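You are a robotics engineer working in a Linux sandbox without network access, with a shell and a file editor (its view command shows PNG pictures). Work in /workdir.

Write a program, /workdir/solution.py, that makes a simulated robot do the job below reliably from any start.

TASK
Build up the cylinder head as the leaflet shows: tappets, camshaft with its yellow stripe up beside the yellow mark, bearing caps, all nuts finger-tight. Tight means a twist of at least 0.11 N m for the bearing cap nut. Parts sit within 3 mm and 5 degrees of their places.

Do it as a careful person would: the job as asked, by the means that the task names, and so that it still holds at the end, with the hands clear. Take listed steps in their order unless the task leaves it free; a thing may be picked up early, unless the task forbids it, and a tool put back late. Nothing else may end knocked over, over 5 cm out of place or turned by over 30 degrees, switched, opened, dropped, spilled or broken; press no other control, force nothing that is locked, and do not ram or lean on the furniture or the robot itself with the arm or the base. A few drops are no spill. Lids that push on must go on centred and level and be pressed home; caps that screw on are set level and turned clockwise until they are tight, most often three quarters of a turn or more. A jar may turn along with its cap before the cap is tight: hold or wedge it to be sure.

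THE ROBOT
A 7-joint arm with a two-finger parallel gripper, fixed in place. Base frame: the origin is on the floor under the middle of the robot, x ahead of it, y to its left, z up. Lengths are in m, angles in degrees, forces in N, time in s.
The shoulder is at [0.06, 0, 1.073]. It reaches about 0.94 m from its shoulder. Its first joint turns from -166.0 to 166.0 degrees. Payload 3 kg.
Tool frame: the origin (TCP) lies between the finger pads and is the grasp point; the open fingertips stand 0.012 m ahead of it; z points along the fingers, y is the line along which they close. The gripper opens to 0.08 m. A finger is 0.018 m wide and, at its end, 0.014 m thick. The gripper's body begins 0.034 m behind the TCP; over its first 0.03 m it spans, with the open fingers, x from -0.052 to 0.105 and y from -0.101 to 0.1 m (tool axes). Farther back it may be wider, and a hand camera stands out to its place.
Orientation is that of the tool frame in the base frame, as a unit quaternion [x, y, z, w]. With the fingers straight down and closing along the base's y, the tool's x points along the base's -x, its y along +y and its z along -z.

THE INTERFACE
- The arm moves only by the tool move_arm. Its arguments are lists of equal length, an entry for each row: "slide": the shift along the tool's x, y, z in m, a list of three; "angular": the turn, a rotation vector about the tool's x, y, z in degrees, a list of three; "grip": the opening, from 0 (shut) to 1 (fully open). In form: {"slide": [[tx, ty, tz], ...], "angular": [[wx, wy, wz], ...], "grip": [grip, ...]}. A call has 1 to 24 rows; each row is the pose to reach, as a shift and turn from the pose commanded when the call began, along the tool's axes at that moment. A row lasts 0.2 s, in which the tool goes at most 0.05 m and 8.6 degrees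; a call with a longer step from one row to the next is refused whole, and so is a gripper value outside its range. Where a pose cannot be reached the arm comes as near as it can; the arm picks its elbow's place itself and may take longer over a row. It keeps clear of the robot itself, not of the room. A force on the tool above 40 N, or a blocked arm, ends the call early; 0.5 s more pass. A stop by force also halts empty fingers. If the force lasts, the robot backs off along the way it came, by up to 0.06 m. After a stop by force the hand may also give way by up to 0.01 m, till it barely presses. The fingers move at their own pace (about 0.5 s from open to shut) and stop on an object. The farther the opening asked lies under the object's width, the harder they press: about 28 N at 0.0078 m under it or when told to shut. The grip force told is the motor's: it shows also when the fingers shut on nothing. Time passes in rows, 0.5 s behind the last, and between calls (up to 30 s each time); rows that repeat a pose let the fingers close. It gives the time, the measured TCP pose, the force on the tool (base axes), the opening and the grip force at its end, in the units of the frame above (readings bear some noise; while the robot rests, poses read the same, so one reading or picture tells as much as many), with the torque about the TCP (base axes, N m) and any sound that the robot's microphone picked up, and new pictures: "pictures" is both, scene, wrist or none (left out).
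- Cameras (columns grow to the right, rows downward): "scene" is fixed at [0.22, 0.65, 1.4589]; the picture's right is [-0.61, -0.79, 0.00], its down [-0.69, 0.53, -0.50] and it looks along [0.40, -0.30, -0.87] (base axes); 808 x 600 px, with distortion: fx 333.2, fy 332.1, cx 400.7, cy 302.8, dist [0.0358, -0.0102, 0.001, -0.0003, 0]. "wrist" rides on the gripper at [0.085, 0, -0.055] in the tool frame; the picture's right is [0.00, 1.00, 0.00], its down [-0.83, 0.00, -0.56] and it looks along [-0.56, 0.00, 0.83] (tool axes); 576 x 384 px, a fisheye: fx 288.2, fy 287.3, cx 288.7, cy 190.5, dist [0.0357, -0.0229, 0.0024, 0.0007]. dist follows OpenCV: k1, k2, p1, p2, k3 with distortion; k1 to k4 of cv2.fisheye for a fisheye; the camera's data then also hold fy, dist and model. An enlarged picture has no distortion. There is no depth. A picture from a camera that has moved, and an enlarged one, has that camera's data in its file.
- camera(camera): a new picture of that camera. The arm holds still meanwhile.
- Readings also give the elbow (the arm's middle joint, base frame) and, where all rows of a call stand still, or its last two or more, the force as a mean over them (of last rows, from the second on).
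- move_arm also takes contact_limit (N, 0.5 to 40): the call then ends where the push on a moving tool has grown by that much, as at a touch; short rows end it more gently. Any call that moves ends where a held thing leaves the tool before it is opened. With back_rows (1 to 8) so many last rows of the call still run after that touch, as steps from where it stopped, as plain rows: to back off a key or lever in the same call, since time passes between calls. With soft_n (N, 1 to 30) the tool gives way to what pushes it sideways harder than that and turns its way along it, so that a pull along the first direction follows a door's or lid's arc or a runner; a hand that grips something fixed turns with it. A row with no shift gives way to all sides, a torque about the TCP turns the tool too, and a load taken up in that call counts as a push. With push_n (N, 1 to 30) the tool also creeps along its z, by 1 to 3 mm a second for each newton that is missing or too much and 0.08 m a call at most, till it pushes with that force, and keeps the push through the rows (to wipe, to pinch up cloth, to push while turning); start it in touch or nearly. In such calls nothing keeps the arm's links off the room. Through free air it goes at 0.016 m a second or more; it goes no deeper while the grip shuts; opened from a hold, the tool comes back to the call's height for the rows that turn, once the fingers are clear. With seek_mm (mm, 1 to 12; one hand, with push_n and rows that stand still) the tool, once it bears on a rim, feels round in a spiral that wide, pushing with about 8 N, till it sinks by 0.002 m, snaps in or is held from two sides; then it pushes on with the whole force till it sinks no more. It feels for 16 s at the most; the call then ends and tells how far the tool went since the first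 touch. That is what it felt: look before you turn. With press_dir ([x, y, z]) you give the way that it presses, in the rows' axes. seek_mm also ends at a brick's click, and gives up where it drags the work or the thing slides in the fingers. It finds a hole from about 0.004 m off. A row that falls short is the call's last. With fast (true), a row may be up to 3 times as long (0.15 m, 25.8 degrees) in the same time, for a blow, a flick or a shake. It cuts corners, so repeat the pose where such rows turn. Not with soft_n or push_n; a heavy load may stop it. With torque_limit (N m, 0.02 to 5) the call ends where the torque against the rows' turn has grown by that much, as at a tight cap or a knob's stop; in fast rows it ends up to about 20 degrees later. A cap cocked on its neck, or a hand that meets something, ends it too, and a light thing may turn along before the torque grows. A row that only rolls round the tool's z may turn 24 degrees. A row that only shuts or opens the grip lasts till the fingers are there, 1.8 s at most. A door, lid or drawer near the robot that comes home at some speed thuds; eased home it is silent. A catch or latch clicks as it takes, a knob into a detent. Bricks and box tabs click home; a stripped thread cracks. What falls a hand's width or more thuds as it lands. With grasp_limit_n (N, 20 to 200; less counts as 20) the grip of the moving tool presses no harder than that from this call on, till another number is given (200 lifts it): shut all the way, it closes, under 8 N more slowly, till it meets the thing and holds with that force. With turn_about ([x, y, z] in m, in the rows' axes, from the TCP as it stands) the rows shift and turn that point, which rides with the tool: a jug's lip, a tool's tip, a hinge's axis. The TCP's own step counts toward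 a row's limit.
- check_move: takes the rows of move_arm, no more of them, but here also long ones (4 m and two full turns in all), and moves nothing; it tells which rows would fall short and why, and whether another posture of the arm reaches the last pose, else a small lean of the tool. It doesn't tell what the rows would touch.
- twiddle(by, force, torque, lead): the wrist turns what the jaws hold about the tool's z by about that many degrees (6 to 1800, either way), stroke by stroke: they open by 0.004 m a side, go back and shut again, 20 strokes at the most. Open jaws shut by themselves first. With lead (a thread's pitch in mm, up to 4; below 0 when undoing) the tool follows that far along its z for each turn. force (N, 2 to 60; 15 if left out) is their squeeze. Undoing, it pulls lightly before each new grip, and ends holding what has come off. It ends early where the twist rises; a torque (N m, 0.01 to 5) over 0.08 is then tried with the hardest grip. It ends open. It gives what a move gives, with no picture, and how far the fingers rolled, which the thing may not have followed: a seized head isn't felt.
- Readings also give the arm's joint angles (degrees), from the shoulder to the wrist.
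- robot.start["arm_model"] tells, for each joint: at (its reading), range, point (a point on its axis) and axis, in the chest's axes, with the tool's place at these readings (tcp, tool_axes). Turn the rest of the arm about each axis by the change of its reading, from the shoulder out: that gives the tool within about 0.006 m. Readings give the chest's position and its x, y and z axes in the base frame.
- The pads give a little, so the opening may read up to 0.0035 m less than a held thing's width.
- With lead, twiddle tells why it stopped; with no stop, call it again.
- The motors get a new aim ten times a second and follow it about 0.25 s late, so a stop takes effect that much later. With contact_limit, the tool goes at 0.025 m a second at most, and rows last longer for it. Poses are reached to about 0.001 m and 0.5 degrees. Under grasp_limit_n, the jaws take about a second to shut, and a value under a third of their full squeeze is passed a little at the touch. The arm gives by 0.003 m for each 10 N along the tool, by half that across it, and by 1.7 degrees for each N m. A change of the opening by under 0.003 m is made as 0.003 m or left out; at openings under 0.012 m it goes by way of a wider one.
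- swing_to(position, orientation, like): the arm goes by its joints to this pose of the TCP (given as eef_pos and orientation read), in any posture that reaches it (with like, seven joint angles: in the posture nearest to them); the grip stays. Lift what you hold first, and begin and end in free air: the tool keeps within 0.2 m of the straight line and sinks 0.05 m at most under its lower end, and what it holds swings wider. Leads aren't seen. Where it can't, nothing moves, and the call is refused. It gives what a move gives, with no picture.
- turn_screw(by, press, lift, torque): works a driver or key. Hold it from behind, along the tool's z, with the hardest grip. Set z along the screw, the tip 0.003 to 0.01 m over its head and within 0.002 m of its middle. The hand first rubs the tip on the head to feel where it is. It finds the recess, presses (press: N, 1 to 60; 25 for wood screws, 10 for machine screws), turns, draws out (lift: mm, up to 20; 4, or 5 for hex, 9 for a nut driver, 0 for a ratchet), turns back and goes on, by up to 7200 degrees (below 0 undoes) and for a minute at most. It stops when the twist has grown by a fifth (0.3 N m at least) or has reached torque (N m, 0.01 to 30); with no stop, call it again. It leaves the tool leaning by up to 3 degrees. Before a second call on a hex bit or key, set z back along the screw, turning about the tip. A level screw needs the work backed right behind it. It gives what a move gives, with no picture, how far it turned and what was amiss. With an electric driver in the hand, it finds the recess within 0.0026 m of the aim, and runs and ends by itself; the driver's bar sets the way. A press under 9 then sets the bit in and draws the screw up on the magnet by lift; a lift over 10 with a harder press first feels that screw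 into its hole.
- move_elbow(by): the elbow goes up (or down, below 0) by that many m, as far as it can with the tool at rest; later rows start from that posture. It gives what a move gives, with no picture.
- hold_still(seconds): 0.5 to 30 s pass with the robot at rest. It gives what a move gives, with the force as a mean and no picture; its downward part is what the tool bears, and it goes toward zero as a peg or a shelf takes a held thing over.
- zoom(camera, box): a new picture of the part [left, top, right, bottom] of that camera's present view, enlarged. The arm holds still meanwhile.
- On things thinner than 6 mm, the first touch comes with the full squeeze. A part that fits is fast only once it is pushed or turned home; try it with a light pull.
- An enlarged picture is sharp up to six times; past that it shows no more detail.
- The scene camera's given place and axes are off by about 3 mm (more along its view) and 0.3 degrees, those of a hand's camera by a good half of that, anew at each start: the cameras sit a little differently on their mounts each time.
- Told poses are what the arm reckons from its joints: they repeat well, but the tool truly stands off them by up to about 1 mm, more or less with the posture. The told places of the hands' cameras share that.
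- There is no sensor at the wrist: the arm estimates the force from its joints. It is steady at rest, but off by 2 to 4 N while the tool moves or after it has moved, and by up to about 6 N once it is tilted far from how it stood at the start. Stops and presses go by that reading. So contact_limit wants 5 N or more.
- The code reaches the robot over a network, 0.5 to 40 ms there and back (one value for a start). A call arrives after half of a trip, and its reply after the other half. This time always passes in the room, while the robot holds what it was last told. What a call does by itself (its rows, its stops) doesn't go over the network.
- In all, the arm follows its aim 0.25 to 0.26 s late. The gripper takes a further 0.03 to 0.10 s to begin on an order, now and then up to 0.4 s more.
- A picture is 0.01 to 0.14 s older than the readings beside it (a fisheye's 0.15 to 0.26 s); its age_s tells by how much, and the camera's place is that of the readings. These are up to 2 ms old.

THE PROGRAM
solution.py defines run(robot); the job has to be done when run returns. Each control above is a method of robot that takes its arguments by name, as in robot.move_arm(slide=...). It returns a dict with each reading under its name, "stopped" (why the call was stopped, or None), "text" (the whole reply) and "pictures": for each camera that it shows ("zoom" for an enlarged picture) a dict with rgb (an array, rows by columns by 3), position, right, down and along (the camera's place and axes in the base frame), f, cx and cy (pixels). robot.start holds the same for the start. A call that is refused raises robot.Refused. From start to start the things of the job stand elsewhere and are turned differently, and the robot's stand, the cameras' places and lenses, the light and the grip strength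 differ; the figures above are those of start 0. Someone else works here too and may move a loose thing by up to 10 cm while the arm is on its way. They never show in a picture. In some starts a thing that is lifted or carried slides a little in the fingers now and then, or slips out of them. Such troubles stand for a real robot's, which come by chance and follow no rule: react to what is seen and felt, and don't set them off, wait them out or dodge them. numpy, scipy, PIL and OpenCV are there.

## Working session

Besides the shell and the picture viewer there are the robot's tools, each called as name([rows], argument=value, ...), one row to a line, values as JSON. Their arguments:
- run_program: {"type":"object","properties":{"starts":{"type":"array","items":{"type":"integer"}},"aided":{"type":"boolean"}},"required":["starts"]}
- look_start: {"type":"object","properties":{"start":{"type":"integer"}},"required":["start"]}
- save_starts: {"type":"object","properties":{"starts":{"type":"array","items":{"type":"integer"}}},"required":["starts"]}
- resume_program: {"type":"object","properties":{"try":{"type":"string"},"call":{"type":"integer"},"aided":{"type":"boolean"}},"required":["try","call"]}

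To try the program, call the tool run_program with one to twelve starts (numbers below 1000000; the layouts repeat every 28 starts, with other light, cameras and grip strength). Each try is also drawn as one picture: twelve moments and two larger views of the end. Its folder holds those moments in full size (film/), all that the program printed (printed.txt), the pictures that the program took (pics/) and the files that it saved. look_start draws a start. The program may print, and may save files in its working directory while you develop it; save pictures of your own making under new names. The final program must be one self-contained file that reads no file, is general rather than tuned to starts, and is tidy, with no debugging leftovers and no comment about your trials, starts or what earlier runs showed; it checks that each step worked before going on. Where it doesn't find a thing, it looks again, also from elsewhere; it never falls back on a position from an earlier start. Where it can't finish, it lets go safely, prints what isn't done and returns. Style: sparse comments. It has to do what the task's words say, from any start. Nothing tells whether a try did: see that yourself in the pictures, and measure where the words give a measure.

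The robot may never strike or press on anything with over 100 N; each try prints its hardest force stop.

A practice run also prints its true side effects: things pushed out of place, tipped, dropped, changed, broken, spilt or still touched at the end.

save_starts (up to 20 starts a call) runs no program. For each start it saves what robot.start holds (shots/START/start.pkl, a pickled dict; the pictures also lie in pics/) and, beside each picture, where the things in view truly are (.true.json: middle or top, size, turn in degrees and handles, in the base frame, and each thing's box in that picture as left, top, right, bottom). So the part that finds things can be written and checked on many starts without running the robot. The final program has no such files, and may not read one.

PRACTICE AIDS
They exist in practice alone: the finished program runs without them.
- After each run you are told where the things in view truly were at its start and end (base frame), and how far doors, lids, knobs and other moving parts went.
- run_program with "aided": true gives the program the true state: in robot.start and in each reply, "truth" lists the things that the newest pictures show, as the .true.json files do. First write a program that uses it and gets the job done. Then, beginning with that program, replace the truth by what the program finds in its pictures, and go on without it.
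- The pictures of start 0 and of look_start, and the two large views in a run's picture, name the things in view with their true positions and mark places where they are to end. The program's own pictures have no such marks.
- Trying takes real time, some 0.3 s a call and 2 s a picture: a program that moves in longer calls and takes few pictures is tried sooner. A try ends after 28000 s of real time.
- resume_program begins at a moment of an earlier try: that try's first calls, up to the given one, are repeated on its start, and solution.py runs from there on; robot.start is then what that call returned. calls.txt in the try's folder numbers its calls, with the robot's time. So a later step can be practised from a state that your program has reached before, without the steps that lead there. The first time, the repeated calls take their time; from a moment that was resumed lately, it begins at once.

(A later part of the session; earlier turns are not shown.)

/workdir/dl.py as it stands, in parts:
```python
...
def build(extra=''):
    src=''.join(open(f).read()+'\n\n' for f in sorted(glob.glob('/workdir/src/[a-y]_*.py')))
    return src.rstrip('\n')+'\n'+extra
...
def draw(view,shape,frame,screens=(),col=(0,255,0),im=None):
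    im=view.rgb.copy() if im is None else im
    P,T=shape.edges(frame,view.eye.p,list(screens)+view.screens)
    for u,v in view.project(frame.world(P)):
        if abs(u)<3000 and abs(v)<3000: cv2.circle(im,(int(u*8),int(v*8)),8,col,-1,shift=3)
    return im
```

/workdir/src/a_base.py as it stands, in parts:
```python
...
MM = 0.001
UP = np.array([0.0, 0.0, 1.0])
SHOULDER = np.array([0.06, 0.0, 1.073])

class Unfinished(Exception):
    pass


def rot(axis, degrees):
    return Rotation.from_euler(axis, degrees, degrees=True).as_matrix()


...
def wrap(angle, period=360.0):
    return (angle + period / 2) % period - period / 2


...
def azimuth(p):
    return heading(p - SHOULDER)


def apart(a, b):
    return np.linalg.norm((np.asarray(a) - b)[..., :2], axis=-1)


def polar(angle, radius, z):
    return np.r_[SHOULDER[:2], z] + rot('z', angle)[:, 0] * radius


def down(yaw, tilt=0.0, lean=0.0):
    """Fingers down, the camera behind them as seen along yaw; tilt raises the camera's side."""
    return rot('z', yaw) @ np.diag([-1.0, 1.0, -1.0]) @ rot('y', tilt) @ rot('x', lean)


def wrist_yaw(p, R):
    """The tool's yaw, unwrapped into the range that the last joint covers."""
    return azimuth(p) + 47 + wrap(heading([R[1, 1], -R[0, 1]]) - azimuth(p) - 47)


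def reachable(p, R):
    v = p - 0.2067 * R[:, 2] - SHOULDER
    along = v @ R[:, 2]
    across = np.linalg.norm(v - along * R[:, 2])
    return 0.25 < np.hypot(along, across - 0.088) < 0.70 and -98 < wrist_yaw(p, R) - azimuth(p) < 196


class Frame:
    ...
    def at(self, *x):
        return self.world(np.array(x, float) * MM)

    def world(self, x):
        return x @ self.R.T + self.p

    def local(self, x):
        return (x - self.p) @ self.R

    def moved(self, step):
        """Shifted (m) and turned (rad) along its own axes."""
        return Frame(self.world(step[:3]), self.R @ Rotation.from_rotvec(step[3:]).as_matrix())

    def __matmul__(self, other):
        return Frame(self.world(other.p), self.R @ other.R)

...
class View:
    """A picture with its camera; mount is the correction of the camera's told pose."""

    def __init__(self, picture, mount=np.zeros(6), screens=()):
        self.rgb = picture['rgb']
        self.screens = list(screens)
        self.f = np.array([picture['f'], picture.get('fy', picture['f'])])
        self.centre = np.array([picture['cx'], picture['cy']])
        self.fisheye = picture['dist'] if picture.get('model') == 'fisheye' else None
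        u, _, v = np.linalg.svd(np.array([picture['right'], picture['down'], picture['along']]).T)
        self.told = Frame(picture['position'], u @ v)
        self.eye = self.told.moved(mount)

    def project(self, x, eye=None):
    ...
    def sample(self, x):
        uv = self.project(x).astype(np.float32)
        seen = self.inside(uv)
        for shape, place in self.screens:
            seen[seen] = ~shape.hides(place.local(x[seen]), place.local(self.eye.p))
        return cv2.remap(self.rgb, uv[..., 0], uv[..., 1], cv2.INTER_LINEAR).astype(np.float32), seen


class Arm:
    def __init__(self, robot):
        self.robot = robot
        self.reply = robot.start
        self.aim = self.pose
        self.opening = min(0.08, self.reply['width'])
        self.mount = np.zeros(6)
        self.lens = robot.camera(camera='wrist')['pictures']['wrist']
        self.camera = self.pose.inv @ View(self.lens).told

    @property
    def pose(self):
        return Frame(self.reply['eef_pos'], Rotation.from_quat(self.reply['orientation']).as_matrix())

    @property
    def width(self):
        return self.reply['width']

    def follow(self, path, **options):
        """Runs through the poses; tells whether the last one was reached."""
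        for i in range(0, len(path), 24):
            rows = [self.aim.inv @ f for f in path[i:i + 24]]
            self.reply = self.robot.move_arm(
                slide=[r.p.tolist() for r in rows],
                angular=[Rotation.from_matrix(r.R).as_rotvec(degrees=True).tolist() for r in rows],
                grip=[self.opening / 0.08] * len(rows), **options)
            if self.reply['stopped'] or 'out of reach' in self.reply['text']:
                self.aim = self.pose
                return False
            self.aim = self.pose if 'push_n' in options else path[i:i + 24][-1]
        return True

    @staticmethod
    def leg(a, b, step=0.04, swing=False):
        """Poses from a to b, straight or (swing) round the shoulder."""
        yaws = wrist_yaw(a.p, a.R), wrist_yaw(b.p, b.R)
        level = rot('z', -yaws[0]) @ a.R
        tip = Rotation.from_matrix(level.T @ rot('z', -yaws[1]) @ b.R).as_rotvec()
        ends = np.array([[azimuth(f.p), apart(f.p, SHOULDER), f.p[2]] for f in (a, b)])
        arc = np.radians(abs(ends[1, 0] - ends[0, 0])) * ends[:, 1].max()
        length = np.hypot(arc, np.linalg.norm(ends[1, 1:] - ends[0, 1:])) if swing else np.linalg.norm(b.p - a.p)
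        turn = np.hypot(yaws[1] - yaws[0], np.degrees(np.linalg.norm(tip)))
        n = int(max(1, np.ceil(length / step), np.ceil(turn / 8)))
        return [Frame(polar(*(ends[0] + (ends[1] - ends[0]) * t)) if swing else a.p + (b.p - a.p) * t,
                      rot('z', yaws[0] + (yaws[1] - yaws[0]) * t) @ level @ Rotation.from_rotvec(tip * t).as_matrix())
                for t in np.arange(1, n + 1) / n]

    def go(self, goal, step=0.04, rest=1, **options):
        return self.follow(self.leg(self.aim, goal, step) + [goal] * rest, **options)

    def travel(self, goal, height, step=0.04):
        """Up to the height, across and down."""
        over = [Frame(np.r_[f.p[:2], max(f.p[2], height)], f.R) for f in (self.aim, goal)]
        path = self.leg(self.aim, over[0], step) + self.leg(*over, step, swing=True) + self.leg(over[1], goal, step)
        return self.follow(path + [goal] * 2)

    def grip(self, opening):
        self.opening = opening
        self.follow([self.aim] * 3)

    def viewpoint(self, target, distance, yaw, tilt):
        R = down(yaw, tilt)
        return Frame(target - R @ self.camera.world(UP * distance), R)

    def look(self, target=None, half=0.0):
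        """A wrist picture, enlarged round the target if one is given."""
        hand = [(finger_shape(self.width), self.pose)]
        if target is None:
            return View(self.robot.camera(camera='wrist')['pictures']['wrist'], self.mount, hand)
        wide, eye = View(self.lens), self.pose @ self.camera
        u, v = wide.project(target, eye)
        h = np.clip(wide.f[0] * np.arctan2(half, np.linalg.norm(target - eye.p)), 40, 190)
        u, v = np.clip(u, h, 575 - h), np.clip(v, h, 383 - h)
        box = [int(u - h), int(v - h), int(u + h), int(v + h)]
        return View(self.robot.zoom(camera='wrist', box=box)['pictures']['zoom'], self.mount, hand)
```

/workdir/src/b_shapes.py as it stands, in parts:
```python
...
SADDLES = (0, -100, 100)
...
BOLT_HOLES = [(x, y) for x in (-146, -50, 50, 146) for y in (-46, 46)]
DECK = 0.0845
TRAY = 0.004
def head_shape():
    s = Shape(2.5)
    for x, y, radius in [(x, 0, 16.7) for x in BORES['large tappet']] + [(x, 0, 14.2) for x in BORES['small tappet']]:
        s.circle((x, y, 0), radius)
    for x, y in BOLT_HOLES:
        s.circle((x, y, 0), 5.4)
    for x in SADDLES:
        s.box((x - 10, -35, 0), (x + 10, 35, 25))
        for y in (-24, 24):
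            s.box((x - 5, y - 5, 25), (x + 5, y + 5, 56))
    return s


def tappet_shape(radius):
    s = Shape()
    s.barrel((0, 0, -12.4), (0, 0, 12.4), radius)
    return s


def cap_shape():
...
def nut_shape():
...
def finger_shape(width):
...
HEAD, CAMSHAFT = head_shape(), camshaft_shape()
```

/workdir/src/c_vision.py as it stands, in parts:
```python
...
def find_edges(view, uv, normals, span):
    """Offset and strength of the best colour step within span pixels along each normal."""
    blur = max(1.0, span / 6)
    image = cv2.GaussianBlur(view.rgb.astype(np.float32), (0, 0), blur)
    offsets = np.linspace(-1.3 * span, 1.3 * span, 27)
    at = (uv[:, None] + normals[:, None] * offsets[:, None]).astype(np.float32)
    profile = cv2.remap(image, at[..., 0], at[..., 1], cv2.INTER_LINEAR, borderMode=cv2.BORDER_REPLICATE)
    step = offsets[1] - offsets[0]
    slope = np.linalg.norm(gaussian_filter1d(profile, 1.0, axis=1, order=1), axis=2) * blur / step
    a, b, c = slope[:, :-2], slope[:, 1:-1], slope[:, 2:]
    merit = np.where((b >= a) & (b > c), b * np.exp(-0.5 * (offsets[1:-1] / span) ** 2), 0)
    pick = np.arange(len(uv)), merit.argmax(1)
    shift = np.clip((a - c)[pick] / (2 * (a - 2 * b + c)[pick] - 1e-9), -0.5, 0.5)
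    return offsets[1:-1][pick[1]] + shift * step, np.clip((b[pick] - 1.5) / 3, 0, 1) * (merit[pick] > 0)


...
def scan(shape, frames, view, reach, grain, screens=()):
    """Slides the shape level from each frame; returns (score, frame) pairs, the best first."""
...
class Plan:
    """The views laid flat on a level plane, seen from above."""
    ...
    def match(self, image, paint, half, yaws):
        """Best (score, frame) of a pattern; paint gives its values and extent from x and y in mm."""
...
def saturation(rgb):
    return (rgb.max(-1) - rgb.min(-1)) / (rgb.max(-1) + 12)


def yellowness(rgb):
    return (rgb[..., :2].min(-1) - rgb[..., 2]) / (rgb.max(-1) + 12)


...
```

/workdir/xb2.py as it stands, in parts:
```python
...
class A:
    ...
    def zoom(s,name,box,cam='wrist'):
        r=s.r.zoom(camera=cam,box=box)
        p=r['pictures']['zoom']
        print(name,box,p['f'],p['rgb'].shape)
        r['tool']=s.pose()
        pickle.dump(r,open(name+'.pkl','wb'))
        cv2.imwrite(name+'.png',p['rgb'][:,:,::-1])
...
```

View /workdir/v/a.png

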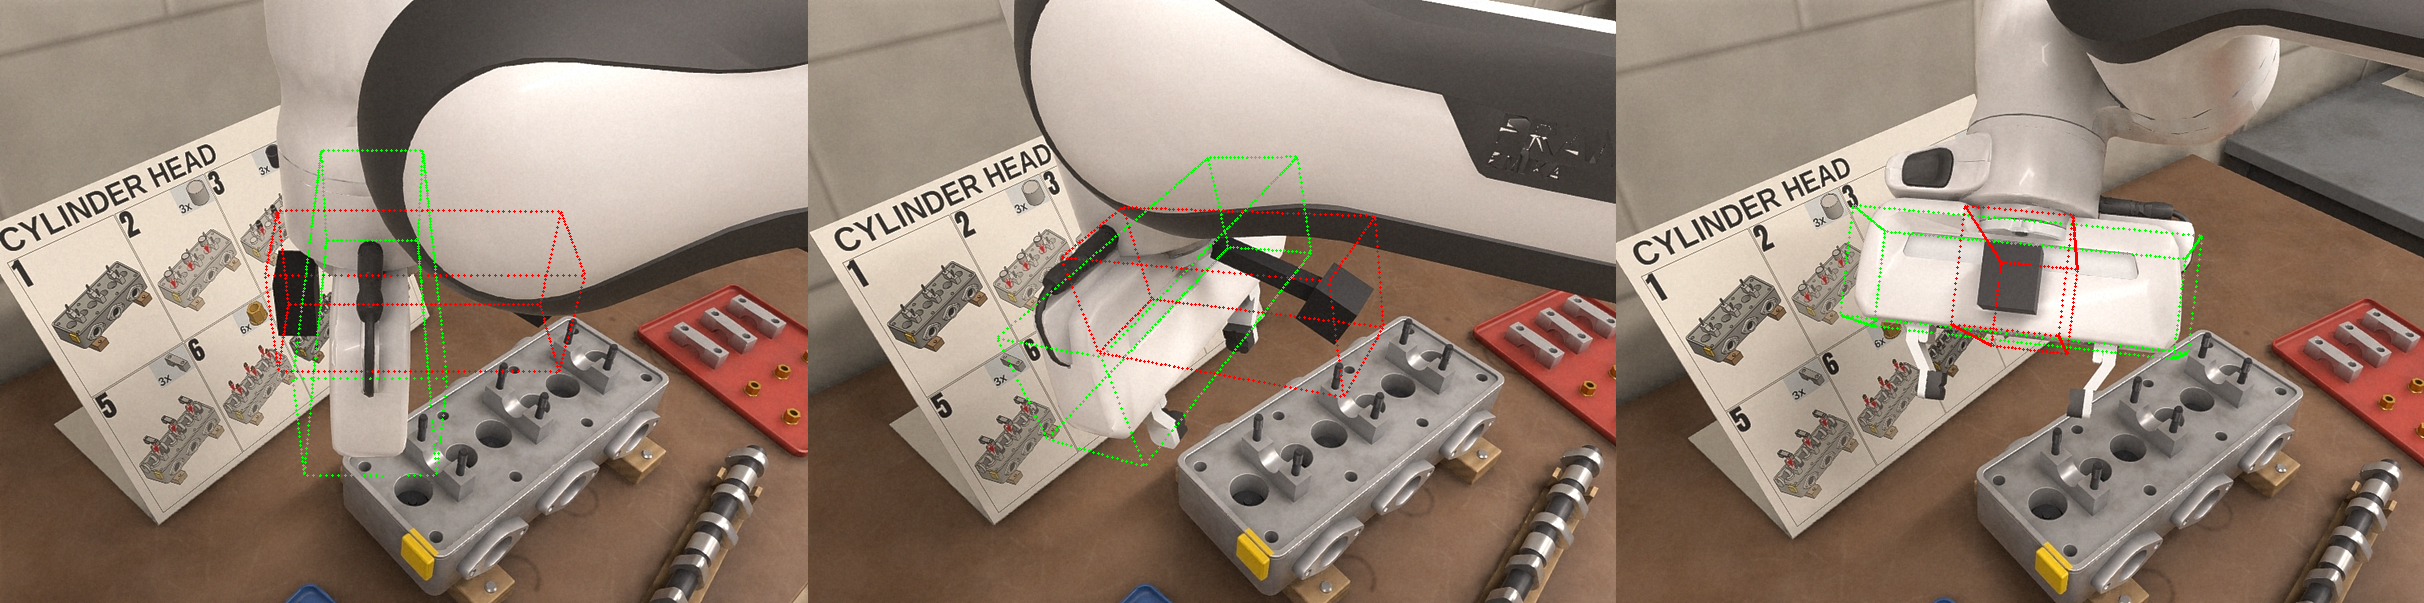

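```bash
cd /workdir && python3 - <<'E'
f='/workdir/src/a_base.py'; s=open(f).read()
a=s.index('class Arm:')
s=s[:a]+'''class Arm:
    def __init__(self, robot):
        self.robot = robot
        self.reply = robot.start
        self.aim = self.pose
        self.opening = min(0.08, self.reply['width'])
        self.held = None
        self.mount = np.zeros(6)
        self.white = np.ones(3)
        self.lens = robot.camera(camera='wrist')['pictures']['wrist']
        self.camera = self.pose.inv @ View(self.lens).told

    @property
    def pose(self):
        return Frame(self.reply['eef_pos'], Rotation.from_quat(self.reply['orientation']).as_matrix())

    @property
    def width(self):
        return self.reply['width']

    def follow(self, path, **options):
        """Runs through the poses; tells whether the last one was reached."""
        for i in range(0, len(path), 24):
            rows = [self.aim.inv @ f for f in path[i:i + 24]]
            self.reply = self.robot.move_arm(
                slide=[r.p.tolist() for r in rows],
                angular=[Rotation.from_matrix(r.R).as_rotvec(degrees=True).tolist() for r in rows],
                grip=[self.opening / 0.08] * len(rows), **options)
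            short = self.reply['stopped'] or 'out of reach' in self.reply['text']
            self.aim = self.pose if short or 'push_n' in options else path[i:i + 24][-1]
            if self.held and (self.width < self.held.kind.least - 3 * MM or 'left the' in str(self.reply['stopped'])):
                lost, self.held = self.held, None
                raise Slipped(f'a {lost.kind.name} slipped out of the fingers')
            if short:
                return False
        return True

    @staticmethod
    def leg(a, b, step=0.04, swing=False):
        """Poses from a to b, straight or (swing) round the shoulder."""
        yaws = wrist_yaw(a.p, a.R), wrist_yaw(b.p, b.R)
        level = rot('z', -yaws[0]) @ a.R
        tip = Rotation.from_matrix(level.T @ rot('z', -yaws[1]) @ b.R).as_rotvec()
        ends = np.array([[azimuth(f.p), apart(f.p, SHOULDER), f.p[2]] for f in (a, b)])
        arc = np.radians(abs(ends[1, 0] - ends[0, 0])) * ends[:, 1].max()
        length = np.hypot(arc, np.linalg.norm(ends[1, 1:] - ends[0, 1:])) if swing else np.linalg.norm(b.p - a.p)
        turn = np.hypot(yaws[1] - yaws[0], np.degrees(np.linalg.norm(tip)))
        n = int(max(1, np.ceil(length / step), np.ceil(turn / 8)))
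        return [Frame(polar(*(ends[0] + (ends[1] - ends[0]) * t)) if swing else a.p + (b.p - a.p) * t,
                      rot('z', yaws[0] + (yaws[1] - yaws[0]) * t) @ level @ Rotation.from_rotvec(tip * t).as_matrix())
                for t in np.arange(1, n + 1) / n]

    def route(self, goal, height):
        """Up to the height, across and down."""
        over = [Frame(np.r_[f.p[:2], max(f.p[2], height)], f.R) for f in (self.aim, goal)]
        return self.leg(self.aim, over[0]) + self.leg(*over, swing=True) + self.leg(over[1], goal)

    def glide(self, path):
        """Moves through free air and settles."""
        if not self.follow(path + path[-1:] * 2):
            raise Mishap('the arm was stopped on its way')
        # Sag and drift are taken into the aim, so that the next move ends where it should.
        drift = self.aim.inv @ self.pose
        self.aim = self.aim.moved(0.6 * np.r_[drift.p, Rotation.from_matrix(drift.R).as_rotvec()])

    def go(self, goal, step=0.04):
        self.glide(self.leg(self.aim, goal, step))

    def touch(self, goal, limit=6.0):
        """Moves slowly till the goal or a touch; returns how far above the goal it ended."""
        self.follow(self.leg(self.aim, goal, 0.004) + [goal], contact_limit=limit)
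        return self.pose.p[2] - goal.p[2]

    def seek(self, force=8.0, span=3.0):
        self.follow([self.aim] * 3, push_n=force, seek_mm=span, press_dir=(-UP @ self.aim.R).tolist())

    def grip(self, opening):
        self.opening = opening
        self.follow([self.aim] * 3)

    def release(self, opening):
        self.held = None
        self.grip(opening)

    def viewpoint(self, target, distance, yaw, tilt):
        R = down(yaw, tilt)
        return Frame(target - R @ self.camera.world(UP * distance), R)

    def look(self, target=None, half=0.0):
        """A wrist picture, enlarged round the target if one is given."""
        if target is None:
            picture = self.robot.camera(camera='wrist')['pictures']['wrist']
        else:
            wide, eye = View(self.lens), self.pose @ self.camera
            h = np.clip(wide.f[0] * np.arctan2(half, np.linalg.norm(target - eye.p)), 44, 190)
            u, v = np.clip(wide.project(target, eye), h, np.array([575, 383]) - h)
            box = [int(u - h), int(v - h), int(u + h), int(v + h)]
            picture = self.robot.zoom(camera='wrist', box=box)['pictures']['zoom']
        return View(picture, self, [(finger_shape(self.width), self.pose)])
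'''
s=s.replace('''class Unfinished(Exception):
    pass
''','''class Mishap(Exception):
    """A step went wrong and may be tried again."""


class Slipped(Mishap):
    pass


class Unfinished(Exception):
    pass
''')
s=s.replace('''    """A picture with its camera; mount is the correction of the camera's told pose."""

    def __init__(self, picture, mount=np.zeros(6), screens=()):
        self.rgb = picture['rgb']
''','''    """A picture with its camera, corrected by the arm's calibration; screens hide parts of it."""

    def __init__(self, picture, arm=None, screens=()):
        self.picture = picture
        self.rgb = (picture['rgb'] * (arm.white if arm else 1)).astype(np.float32)
''').replace("self.eye = self.told.moved(mount)","self.eye = self.told.moved(arm.mount) if arm else self.told")
s=s.replace("cv2.INTER_LINEAR).astype(np.float32), seen","cv2.INTER_LINEAR), seen")
s=s.replace('''    def __matmul__(self, other):''','''    def raised(self, height):
        return Frame(self.p + UP * height, self.R)

    def turned(self, degrees):
        return Frame(self.p, rot('z', degrees) @ self.R)

    def __matmul__(self, other):''')
open(f,'w').write(s)
f='/workdir/src/c_vision.py'; s=open(f).read()
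s=s.replace("view.rgb.astype(np.float32)","view.rgb")
open(f,'w').write(s)
f='/workdir/src/b_shapes.py'; s=open(f).read()
s=s.replace("""    for x in SADDLES:
        s.box((x - 10""","""    s.box((-164, -68, -85), (164, 68, 0))
    for x in SADDLES:
        s.box((x - 10""")
open(f,'w').write(s)
E
cat > src/d_parts.py <<'E'
def silver(rgb):
    return np.clip((0.3 - saturation(rgb)) / 0.12, 0, 1) * np.clip((rgb.max(-1) - 60) / 25, 0, 1)


def black(rgb):
    return np.clip((0.4 - saturation(rgb)) / 0.15, 0, 1) * np.clip((85 - rgb.max(-1)) / 25, 0, 1)


def brass(rgb):
    return np.clip((yellowness(rgb) - 0.22) / 0.12, 0, 1)


class Kind:
    """half is the half size and corner the rounding seen from above (mm); turn is the symmetry."""

    def __init__(self, name, shape, colour, half, corner, turn, tip):
        self.name, self.shape, self.colour, self.turn = name, shape, colour, turn
        self.half, self.corner, self.tip = np.array(half) * MM, corner * MM, tip * MM
        self.least = 13 * MM if turn == 60 else 2 * self.half[0]
        self.size = np.linalg.norm(self.half)


LARGE = Kind('large tappet', tappet_shape(16.4), silver, (16.5, 16.5, 13), 16.5, 10, 3)
SMALL = Kind('small tappet', tappet_shape(13.9), black, (14, 14, 13), 14, 10, 3)
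CAP = Kind('bearing cap', cap_shape(), silver, (9, 34, 10), 0, 180, 0)
NUT = Kind('nut', nut_shape(), brass, (8, 8, 5.5), 8, 60, -2)
SHAFT = Kind('camshaft', CAMSHAFT, silver, (10, 22, 22), 0, 360, 0)
COUNTS = {LARGE: 3, SMALL: 3, CAP: 3, NUT: 6}


class Part:
    def __init__(self, kind, frame):
        self.kind, self.frame = kind, frame
        self.tried = []

    @property
    def blocks(self):
        if self.kind is SHAFT:
            return [Block(self.frame, (-179, -22, -22), (147, 22, 22))]
        return [Block(self.frame, -self.kind.half / MM, self.kind.half / MM, self.kind.corner)]


class Block:
    """An obstacle: a box in a frame, given in mm, with rounded upright corners."""

    def __init__(self, frame, low, high, corner=0.0):
        low, high = np.array(low, float), np.array(high, float)
        self.frame = Frame(frame.at(*(low + high) / 2), frame.R)
        self.half, self.corner = (high - low) / 2 * MM - [corner, corner, 0], corner

    def distance(self, points):
        def outside(a, b):
            return np.hypot(np.maximum(a, 0), np.maximum(b, 0)) + np.minimum(np.maximum(a, b), 0)

        q = abs(self.frame.local(points)) - self.half
        return outside(outside(q[..., 0], q[..., 1]) - self.corner, q[..., 2])


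def skin(low, high, spacing):
    """Points on the faces of a box given in mm."""
    grid = np.stack(np.meshgrid(*[np.linspace(a, b, int((b - a) / spacing) + 2) for a, b in zip(low, high)]), -1)
    return grid[((grid == low) | (grid == high)).any(-1)] * MM


BODY = np.concatenate([skin((-26, -102, -100), (26, 102, -34), 16), skin((-53, -20, -90), (-26, 20, -40), 16),
                       skin((62, -22, -90), (106, 22, -36), 16), skin((-75, -75, -280), (75, 75, -115), 45)])


def hand_points(opening):
    w = opening / MM / 2
    finger = np.concatenate([skin((-9, w, -4), (9, w + 15, 12), 7), skin((-10, w + 4, -16), (10, w + 22, -4), 9),
                             skin((-10, w + 14, -34), (10, w + 32, -16), 9)])
    return np.concatenate([finger, finger * [1, -1, 1], BODY])


def clearance(tool, points, blocks):
    near = [b for b in blocks if b.distance(tool.p) < 0.2]
    return min([0.05] + [b.distance(tool.world(points)).min() for b in near])


class Grasp:
    """A way to take an upright part: the tool's yaw against the part's, and its tilt."""

    def __init__(self, kind, angle, tilt):
        self.kind, self.angle, self.tilt = kind, angle, tilt
        across = kind is CAP and angle % 180 == 90
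        self.width = 68 * MM if kind is CAP and not across else kind.least
        self.opening = min(0.08, self.width + 16 * MM)
        self.final = tilt == 0 and not across
        self.cost = (0 if self.final else 100 + abs(tilt)) + (abs(wrap(angle, 60)) if kind is NUT else 0)

    def tool(self, part):
        R = down(part.yaw + self.angle, self.tilt)
        pad = R @ [-4 * MM * np.clip(self.tilt / 20, -1, 1), 0, 6 * MM]
        lowest = R[2, 2] * 12 * MM - abs(R[2, 0]) * 9 * MM
        tip = self.kind.tip if self.final else max(self.kind.tip - 8 * MM, 2.5 * MM - self.kind.half[2])
        return Frame(part.p + [-pad[0], -pad[1], tip - lowest], R)


def grasps(kind):
    angles = range(0, 360, 90 if kind is CAP else 10)
    return [Grasp(kind, a, t) for t in (0, 10, -10, 20, -20, 30, -30, 40) for a in angles]
E
cat > src/e_bench.py <<'E'
class Bench:
    """What lies where, as found with the wrist camera."""

    def __init__(self, arm):
        self.arm = arm
        self.level = BENCH
        self.head = None
        self.views = []
        self.fixed = []
        self.loose = []
        self.fitted = []

    def blocks(self, but=None):
        return self.fixed + [b for part in self.loose + self.fitted if part is not but for b in part.blocks]

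    def travel(self, goal):
        """Goes to the goal by the lowest route that is clear."""
        points, blocks = hand_points(max(self.arm.opening, self.arm.width)), self.blocks(self.arm.held)
        for height in (0.19, 0.24, 0.31):
            route = self.arm.route(goal, self.level + height)
            aloft = [f for f in route if f.p[2] > self.level + height - MM]
            if self.head and all(clearance(f, points, blocks) > 0.015 for f in aloft):
                break
        self.arm.glide(route)

    def sweep(self, azimuths):
        if abs(azimuths[0] - azimuth(self.arm.pose.p)) > abs(azimuths[-1] - azimuth(self.arm.pose.p)):
            azimuths = azimuths[::-1]
        views = []
        for angle in azimuths:
            self.travel(self.arm.viewpoint(polar(angle, 0.6, self.level), 0.43, angle + 90, 24))
            views.append(self.arm.look())
        return views

    def plan(self, height, grain, screens=()):
        views = [View(v.picture, self.arm, v.screens + list(screens)) for v in self.views]
        centre = self.head.p if self.head else SHOULDER
        return Plan(views, np.r_[centre[:2], self.level + height], 0.75 if self.head else 0.95, grain)

    def find_head(self):
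        for azimuths in (range(-40, 96, 27), range(-148, -66, 27), range(122, 150, 27)):
            self.views += self.sweep(list(azimuths))
            plan = self.plan(DECK, 0.004)
            score, rough = plan.match(plan.rgb.mean(2) / 255, paint_head, 0.19, range(0, 180, 3))
            if score > 0.3 and self.measure_head(rough):
                return
        raise Unfinished('the cylinder head was not found')

    def measure_head(self, rough):
        """Fits the head, and with it the camera's seat on the hand, in views from all round."""
        arm, facing = self.arm, azimuth(rough.p)
        self.travel(arm.viewpoint(rough.p, 0.3, facing, 30))
        first = arm.look(rough.p, 0.19)
        guesses = [rough.raised(dz * MM).turned(a + flip)
                   for dz in range(-30, 31, 6) for a in range(-4, 5, 2) for flip in (0, 180)]
        fits = [fit(HEAD, f, [first], (3, 3, 6, 0, 0, 2)) for _, f in scan(HEAD, guesses, first, 0.02, 0.002)[:4]]
        head, share = max(fits, key=lambda f: f[1])
        mark = first.sample(head.world(np.array([[(-163, y, 6) for y in range(-54, -32, 3)]]) * MM))[0]
        if share < 0.4 or yellowness(mark).mean() < 0.15:
            return False
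        views = []
        for turn, tilt in ((-80, 0), (10, 34), (100, 0), (190, 30)):
            arm.go(arm.viewpoint(head.p, 0.2 if tilt else 0.185, facing + turn, tilt))
            views.append(arm.look(head.p, 0.1))
        head, arm.mount = fit(HEAD, head, views + [first], (3, 3, 3, 0, 0, 1), mount=True)
        head, share = fit(HEAD, head, views[::2], (1, 1, 1, 0, 0, 0.1), (0.6, 0.5))
        deck = first.sample(head.world(np.array([[(x, y, 0) for x in range(-135, 136, 9)] for y in (-52, 52)]) * MM))[0]
        grey = np.median(deck.reshape(-1, 3), axis=0)
        arm.white = arm.white * grey.mean() / grey
        self.head, self.level = head, head.p[2] - DECK
        self.fixed = [Block(head, (-166, -70, -90), (166, 70, 0)), Block(head, (-135, -82, -90), (135, 82, -10)),
                      Block(head, (-172, -60, -30), (-155, -25, 8))]
        self.fixed += [Block(head, (-164, y - 3, 0), (164, y + 3, 6)) for y in (-63, 63)]
        self.fixed += [Block(head, (x - 3, -66, 0), (x + 3, 66, 6)) for x in (-161, 161)]
        self.fixed += [Block(head, (x - 9, -34, 0), (x + 9, 34, 24.5)) for x in SADDLES]
        self.fixed += [Block(head, (x - 4, y - 4, 0), (x + 4, y + 4, 54.5), 4 * MM) for x in SADDLES for y in (-24, 24)]
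        return share > 0.4

    def survey(self):
        """Finds the bare bench, the leaflet, the camshaft and the small parts."""
        plan = self.plan(0, 0.005, [(HEAD, self.head)])
        gap = self.fixed[0].distance(plan.points)
        self.tint = np.median(chroma(plan.rgb[plan.seen & (gap > 0.03) & (gap < 0.15)]), axis=0)
        facing = azimuth(self.head.p) - 90
        paper = plan.rgb.min(2) / 255 * (saturation(plan.rgb) < 0.3)
        paper *= (gap < 0.45) & (apart(plan.points, SHOULDER) > apart(self.head.p, SHOULDER))
        score, edge = plan.match(paper, paint_leaflet, 0.27, facing + np.arange(-60, 61, 3))
        if score > 0.5:
            self.fixed.append(Block(Frame(edge.p, edge.R @ rot('x', -22)), (-230, 0, 0), (230, 100, 300)))
        self.bare = plan.points, plan.seen & (np.linalg.norm(chroma(plan.rgb) - self.tint, axis=2) < 0.045)
        self.find_shaft()
        for kind in COUNTS:
            self.search(kind)

    def find_shaft(self):
        plan = self.plan(0.035, 0.003)
        score, rough = plan.match(plan.rgb.mean(2) / 255, paint_camshaft, 0.19, range(0, 360, 3))
        self.loose = [p for p in self.loose if p.kind is not SHAFT]
        if score > 0.35:
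            self.loose.append(Part(SHAFT, rough.raised(-0.006)))

    def missing(self, kind):
        return COUNTS[kind] - sum(p.kind is kind for p in self.loose + self.fitted)

    def search(self, kind):
        """Looks closer at the likely spots of the last sweep till no part of this kind is missing."""
        spots = [p for p in blobs(self.plan(2 * kind.half[2], 0.002, [(HEAD, self.head)]), kind)
                 if 0.25 < apart(p, SHOULDER) < 0.95 and all(b.distance(p) > 0.004 for b in self.blocks())]
        for _ in range(4):
            if not spots or self.missing(kind) <= 0:
                return
            centre = np.mean([p for p in spots[:COUNTS[kind] + 1] if apart(p, spots[0]) < 0.17], axis=0)
            self.inspect(centre)
            spots = [p for p in spots if apart(p, centre) > 0.12 and all(b.distance(p) > 0.004 for b in self.blocks())]

    def inspect(self, centre, turn=0):
        """Looks down on a patch of the bench and notes the parts there."""
        arm, centre = self.arm, np.r_[centre[:2], self.level + 0.01]
        poses = [arm.viewpoint(centre, 0.33, azimuth(centre) + turn, tilt) for tilt in (30, 20, 10, 0, -10)]
        self.travel(next((f for f in poses if reachable(f.p, f.R)), poses[-1]))
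        view = arm.look(centre, 0.19)
        view.screens += [(HEAD, self.head)]
        self.loose = [p for p in self.loose if p.kind is SHAFT or not covers(view, p.frame.p)]
        found = [hit for kind in COUNTS for hit in self.detect(view, kind, centre, 0.25)]
        for share, part in sorted(found, key=lambda hit: -hit[0]):
            if self.missing(part.kind) > 0 and all(b.distance(part.frame.p) > 0.003 for b in self.blocks()):
                self.loose.append(part)

    def detect(self, view, kind, centre, half):
        plan = Plan([view], np.r_[centre[:2], self.level + 2 * kind.half[2]], half, 0.0015)
        hits = []
        for spot in blobs(plan, kind)[:COUNTS[kind] + 6]:
            upright = Frame(np.r_[spot[:2], self.floor(view, spot, kind) + kind.half[2]], np.eye(3))
            hits.append(match_part(kind, upright, view, 0.012))
        return [(share, Part(kind, frame)) for frame, share in hits if share > 0.45]

    def floor(self, view, spot, kind):
        """Height of what a part stands on: the bare bench or a tray."""
        ring = np.array([rot('z', a)[:, 0] for a in range(0, 360, 10)])
        rgb, seen = view.sample(np.r_[spot[:2], self.level] + ring * np.array([0.8, 1.1, 1.4])[:, None, None] * (kind.size + 0.004))
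        tray = np.linalg.norm(chroma(rgb) - self.tint, axis=-1) > 0.07
        return self.level + TRAY * (2 * tray[seen].sum() > seen.sum())

    def free_spots(self, near):
        """Bare spots of the bench with room for the hand, the handiest first."""
        points, bare = self.bare
        bare = cv2.morphologyEx(bare.astype(np.uint8), cv2.MORPH_CLOSE, np.ones((3, 3), np.uint8))
        points = points[(cv2.distanceTransform(bare, cv2.DIST_L2, 3) > 11) & (abs(apart(points, SHOULDER) - 0.57) < 0.17)][::7]
        room = np.min([b.distance(points + UP * 0.03) for b in self.blocks(self.arm.held)], axis=0)
        return points[np.argsort(apart(points, near) - 10 * np.minimum(room, 0.13))]
E
cat >> src/c_vision.py <<'E'


def chroma(rgb):
    return rgb / (rgb.sum(-1, keepdims=True) + 1)


def covers(view, point):
    """Whether the view shows all round the point."""
    return view.sample(point + np.array([[(x, y, 0) for x in (-0.02, 0.02) for y in (-0.02, 0.02)]]))[1].all()


def blobs(plan, kind):
    """Points where a patch has the kind's colour and its surroundings have not, the clearest first."""
    mask = (kind.colour(plan.rgb) * plan.seen).astype(np.float32)
    radius = np.sqrt(kind.half[0] * kind.half[1]) / plan.grain
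    score = cv2.GaussianBlur(mask, (0, 0), 0.6 * radius) - cv2.GaussianBlur(mask, (0, 0), 1.5 * radius)
    peaks = (score > 0.14) & (score == cv2.dilate(score, np.ones((2 * round(1.2 * radius) + 1,) * 2, np.uint8)))
    return plan.points[peaks][np.argsort(-score[peaks])]


def match_part(kind, guess, view, reach):
    """Fits an upright part near the guess; returns its frame and the share of edges found."""
    yaws = [0] if kind.turn == 10 else range(0, kind.turn, 10)
    found = scan(kind.shape, [guess.turned(a) for a in yaws], view, reach, 0.001 if kind is NUT else 0.0015)
    if not found:
        return guess, 0.0
    frame, share = fit(kind.shape, found[0][1], [view], (2, 2, 0, 0, 0, 8 * (kind.turn > 10)), (1.5, 0.8, 0.5, 0.5))
    face = frame.world(np.array([[rot('z', a)[:, 0] * 0.68 * kind.half[0] + UP * kind.half[2] for a in range(0, 360, 30)]]))
    return frame, share * (kind.colour(view.sample(face)[0]).mean() > 0.4)
E
sed -i 's/^DECK = 0.0845/BENCH = 0.74  # usual bench height: only aims the first look\nDECK = 0.0845/' src/b_shapes.py
cat > src/f_job.py <<'E'
class Job:
    def __init__(self, robot):
        self.arm = Arm(robot)
        self.bench = Bench(self.arm)

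    def run(self):
        self.bench.find_head()
        self.bench.survey()


def run(robot):
    Job(robot).run()
E
cat > src/z_dev.py <<'E'


import time, traceback, pickle
TRUTH = {}
NAMES = {'large tappet': 'large silver tappet', 'small tappet': 'small black tappet', 'bearing cap': 'bearing cap', 'nut': 'bearing cap nut', 'camshaft': 'camshaft'}
LOG = open('log.txt', 'w')
STATE = {'calls': 0, 't': 0.0, 'truth': [], 'job': None}
def log(*a):
    print(f"[{STATE['calls']} {STATE['t']:.0f}s]", *a, file=LOG, flush=True)
def r1(x, n=1):
    return np.round(np.asarray(x, float), n).tolist()
class Spy:
    def __init__(self, robot):
        self.r, self.start, self.Refused = robot, robot.start, robot.Refused
    def __getattr__(self, name):
        def call(**k):
            r = getattr(self.r, name)(**k)
            STATE['calls'] += 1; STATE['t'] = r.get('time_s', STATE['t'])
            if r.get('truth'): STATE['truth'] = r['truth']
            if name == 'move_arm':
                extra = [x for x in r['text'].split('\n') if x.split(':')[0] not in ('time_s', 'eef_pos', 'orientation', 'wrist_force', 'moment', 'width', 'gripper_force', 'joint angles', 'elbow', 'chest position', 'chest axes', 'mean force', "joints allow a turn about the tool's z of")]
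                opts = {a: b for a, b in k.items() if a not in ('slide', 'angular', 'grip', 'press_dir')}
                log('  mv', len(k['grip']), opts or '', r['eef_pos'], 'F', r['wrist_force'], 'Mz', r['moment'][2], 'w', r['width'], r['gripper_force'], 'j7', r['joint angles'][6], 'elb', round(r['elbow'][2], 2), ('STOP ' + r['stopped']) if r['stopped'] else '', str(extra)[:400] if extra else '')
            else:
                log('  ', name)
            return r
        return call
def versus(kind, frame):
    t = [x for x in STATE['truth'] if x['name'] == NAMES[kind.name]]
    if not t: return ''
    p = frame.at(-16, 0, 0) if kind is SHAFT else frame.p
    x = min(t, key=lambda x: np.linalg.norm(x['centre'] - p))
    return f"err {r1((p - x['centre']) / MM)} yaw {wrap(frame.yaw - x['yaw'] - (30 if kind is NUT else 0), kind.turn):.1f} true tilt {x['tilt']}"
_fit = fit
def fit(shape, start, views, sigma, *a, **k):
    f, s = _fit(shape, start, views, sigma, *a, **k)
    kind = next((x for x in (LARGE, SMALL, CAP, NUT, SHAFT) if x.shape is shape), None)
    d = start.inv @ f
    log('fit', kind.name if kind else 'head', r1(f.p / MM), f'yaw {f.yaw:.2f} tilt {f.tilt:.1f}', 'moved', r1((f.p - start.p) @ k.get('axes', np.eye(3)) / MM), r1(Rotation.from_matrix(f.R @ start.R.T).as_rotvec(degrees=True) @ k.get('axes', np.eye(3))), 'share', r1(s, 2) if np.ndim(s) == 0 else (r1(s[:3] / MM, 2), r1(np.degrees(s[3:]), 2)), versus(kind, f) if kind else '')
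    STATE.setdefault('fits', []).append((STATE['calls'], kind.name if kind else 'head', f.p, f.R, start.p, start.R, s))
    return f, s
_print = print
def print(*a, **k):
    _print(*a, **k)
    if 'file' not in k: log('PRINT', *a)
_run = run
_init = Job.__init__
def _new(self, robot):
    STATE['job'] = self
    _init(self, robot)
Job.__init__ = _new
def run(robot):
    t0 = time.time()
    try:
        _run(Spy(robot))
    except Exception:
        print(traceback.format_exc()[-900:])
    j = STATE['job']; b = j.bench
    pickle.dump({'fits': STATE.get('fits'), 'mount': j.arm.mount, 'white': j.arm.white, 'head': b.head and (b.head.p, b.head.R), 'tint': getattr(b, 'tint', None),
                 'loose': [(p.kind.name, p.frame.p, p.frame.R) for p in b.loose], 'leaflet': (b.fixed[-1].frame.p, b.fixed[-1].frame.R) if b.fixed else None}, open('state.pkl', 'wb'))
    _print('real', round(time.time() - t0), 'cpu', round(time.process_time()), 'loose', len(b.loose), 'fitted', len(b.fitted))
E
cat > mk.py <<'E'
import sys
from dl import build
open('/workdir/solution.py','w').write(build('' if 'final' in sys.argv else open('/workdir/src/z_dev.py').read()+''.join(open(f).read() for f in sys.argv[1:])))
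import py_compile; py_compile.compile('/workdir/solution.py',doraise=True)
E
python3 mk.py && python3 -c "import solution" && rm -f log.txt
```

```text
(no output)
```

run_program(starts=[6], aided=true)

```text
start 6: the program ran to its end; ended at 77 s after 33 calls; force stops 0; side effects: none; picture: runs/017_start6/film.png
truly, at the start (base frame, m): large silver tappet middle [0.224, 0.563, 0.757], turned -43.0 degrees; small black tappet middle [0.276, 0.514, 0.757], turned -43.0 degrees; large silver tappet middle [0.323, 0.563, 0.757], turned -43.0 degrees; small black tappet middle [0.27, 0.613, 0.757], turned -43.0 degrees; large silver tappet middle [0.317, 0.662, 0.757], turned -43.0 degrees; small black tappet middle [0.369, 0.613, 0.757], turned -43.0 degrees; camshaft middle [0.332, 0.27, 0.769], turned -53.0 degrees; bearing cap middle [0.707, 0.252, 0.754], turned -63.0 degrees; bearing cap middle [0.73, 0.203, 0.754], turned -68.0 degrees; bearing cap middle [0.753, 0.154, 0.754], turned -64.0 degrees; bearing cap nut middle [0.635, 0.219, 0.749], turned -65.0 degrees; bearing cap nut middle [0.59, 0.198, 0.749], turned -56.0 degrees; bearing cap nut middle [0.658, 0.17, 0.749], turned -48.0 degrees; bearing cap nut middle [0.612, 0.149, 0.749], turned -39.0 degrees; bearing cap nut middle [0.68, 0.121, 0.749], turned -31.0 degrees; bearing cap nut middle [0.635, 0.1, 0.749], turned -22.0 degrees
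truly, at the end (base frame, m): large silver tappet middle [0.224, 0.563, 0.757], turned -43.0 degrees; small black tappet middle [0.276, 0.514, 0.757], turned -43.0 degrees; large silver tappet middle [0.323, 0.563, 0.757], turned -43.0 degrees; small black tappet middle [0.27, 0.613, 0.757], turned -43.0 degrees; large silver tappet middle [0.317, 0.662, 0.757], turned -43.0 degrees; small black tappet middle [0.369, 0.613, 0.757], turned -43.0 degrees; camshaft middle [0.332, 0.27, 0.769], turned -53.0 degrees; bearing cap middle [0.707, 0.252, 0.754], turned -63.0 degrees; bearing cap middle [0.73, 0.203, 0.754], turned -68.0 degrees; bearing cap middle [0.753, 0.154, 0.754], turned -64.0 degrees; bearing cap nut middle [0.635, 0.219, 0.749], turned -65.0 degrees; bearing cap nut middle [0.59, 0.198, 0.749], turned -56.0 degrees; bearing cap nut middle [0.658, 0.17, 0.749], turned -48.0 degrees; bearing cap nut middle [0.612, 0.149, 0.749], turned -39.0 degrees; bearing cap nut middle [0.68, 0.121, 0.749], turned -31.0 degrees; bearing cap nut middle [0.635, 0.1, 0.749], turned -22.0 degrees
real 61 cpu 19 loose 16 fitted 0
```

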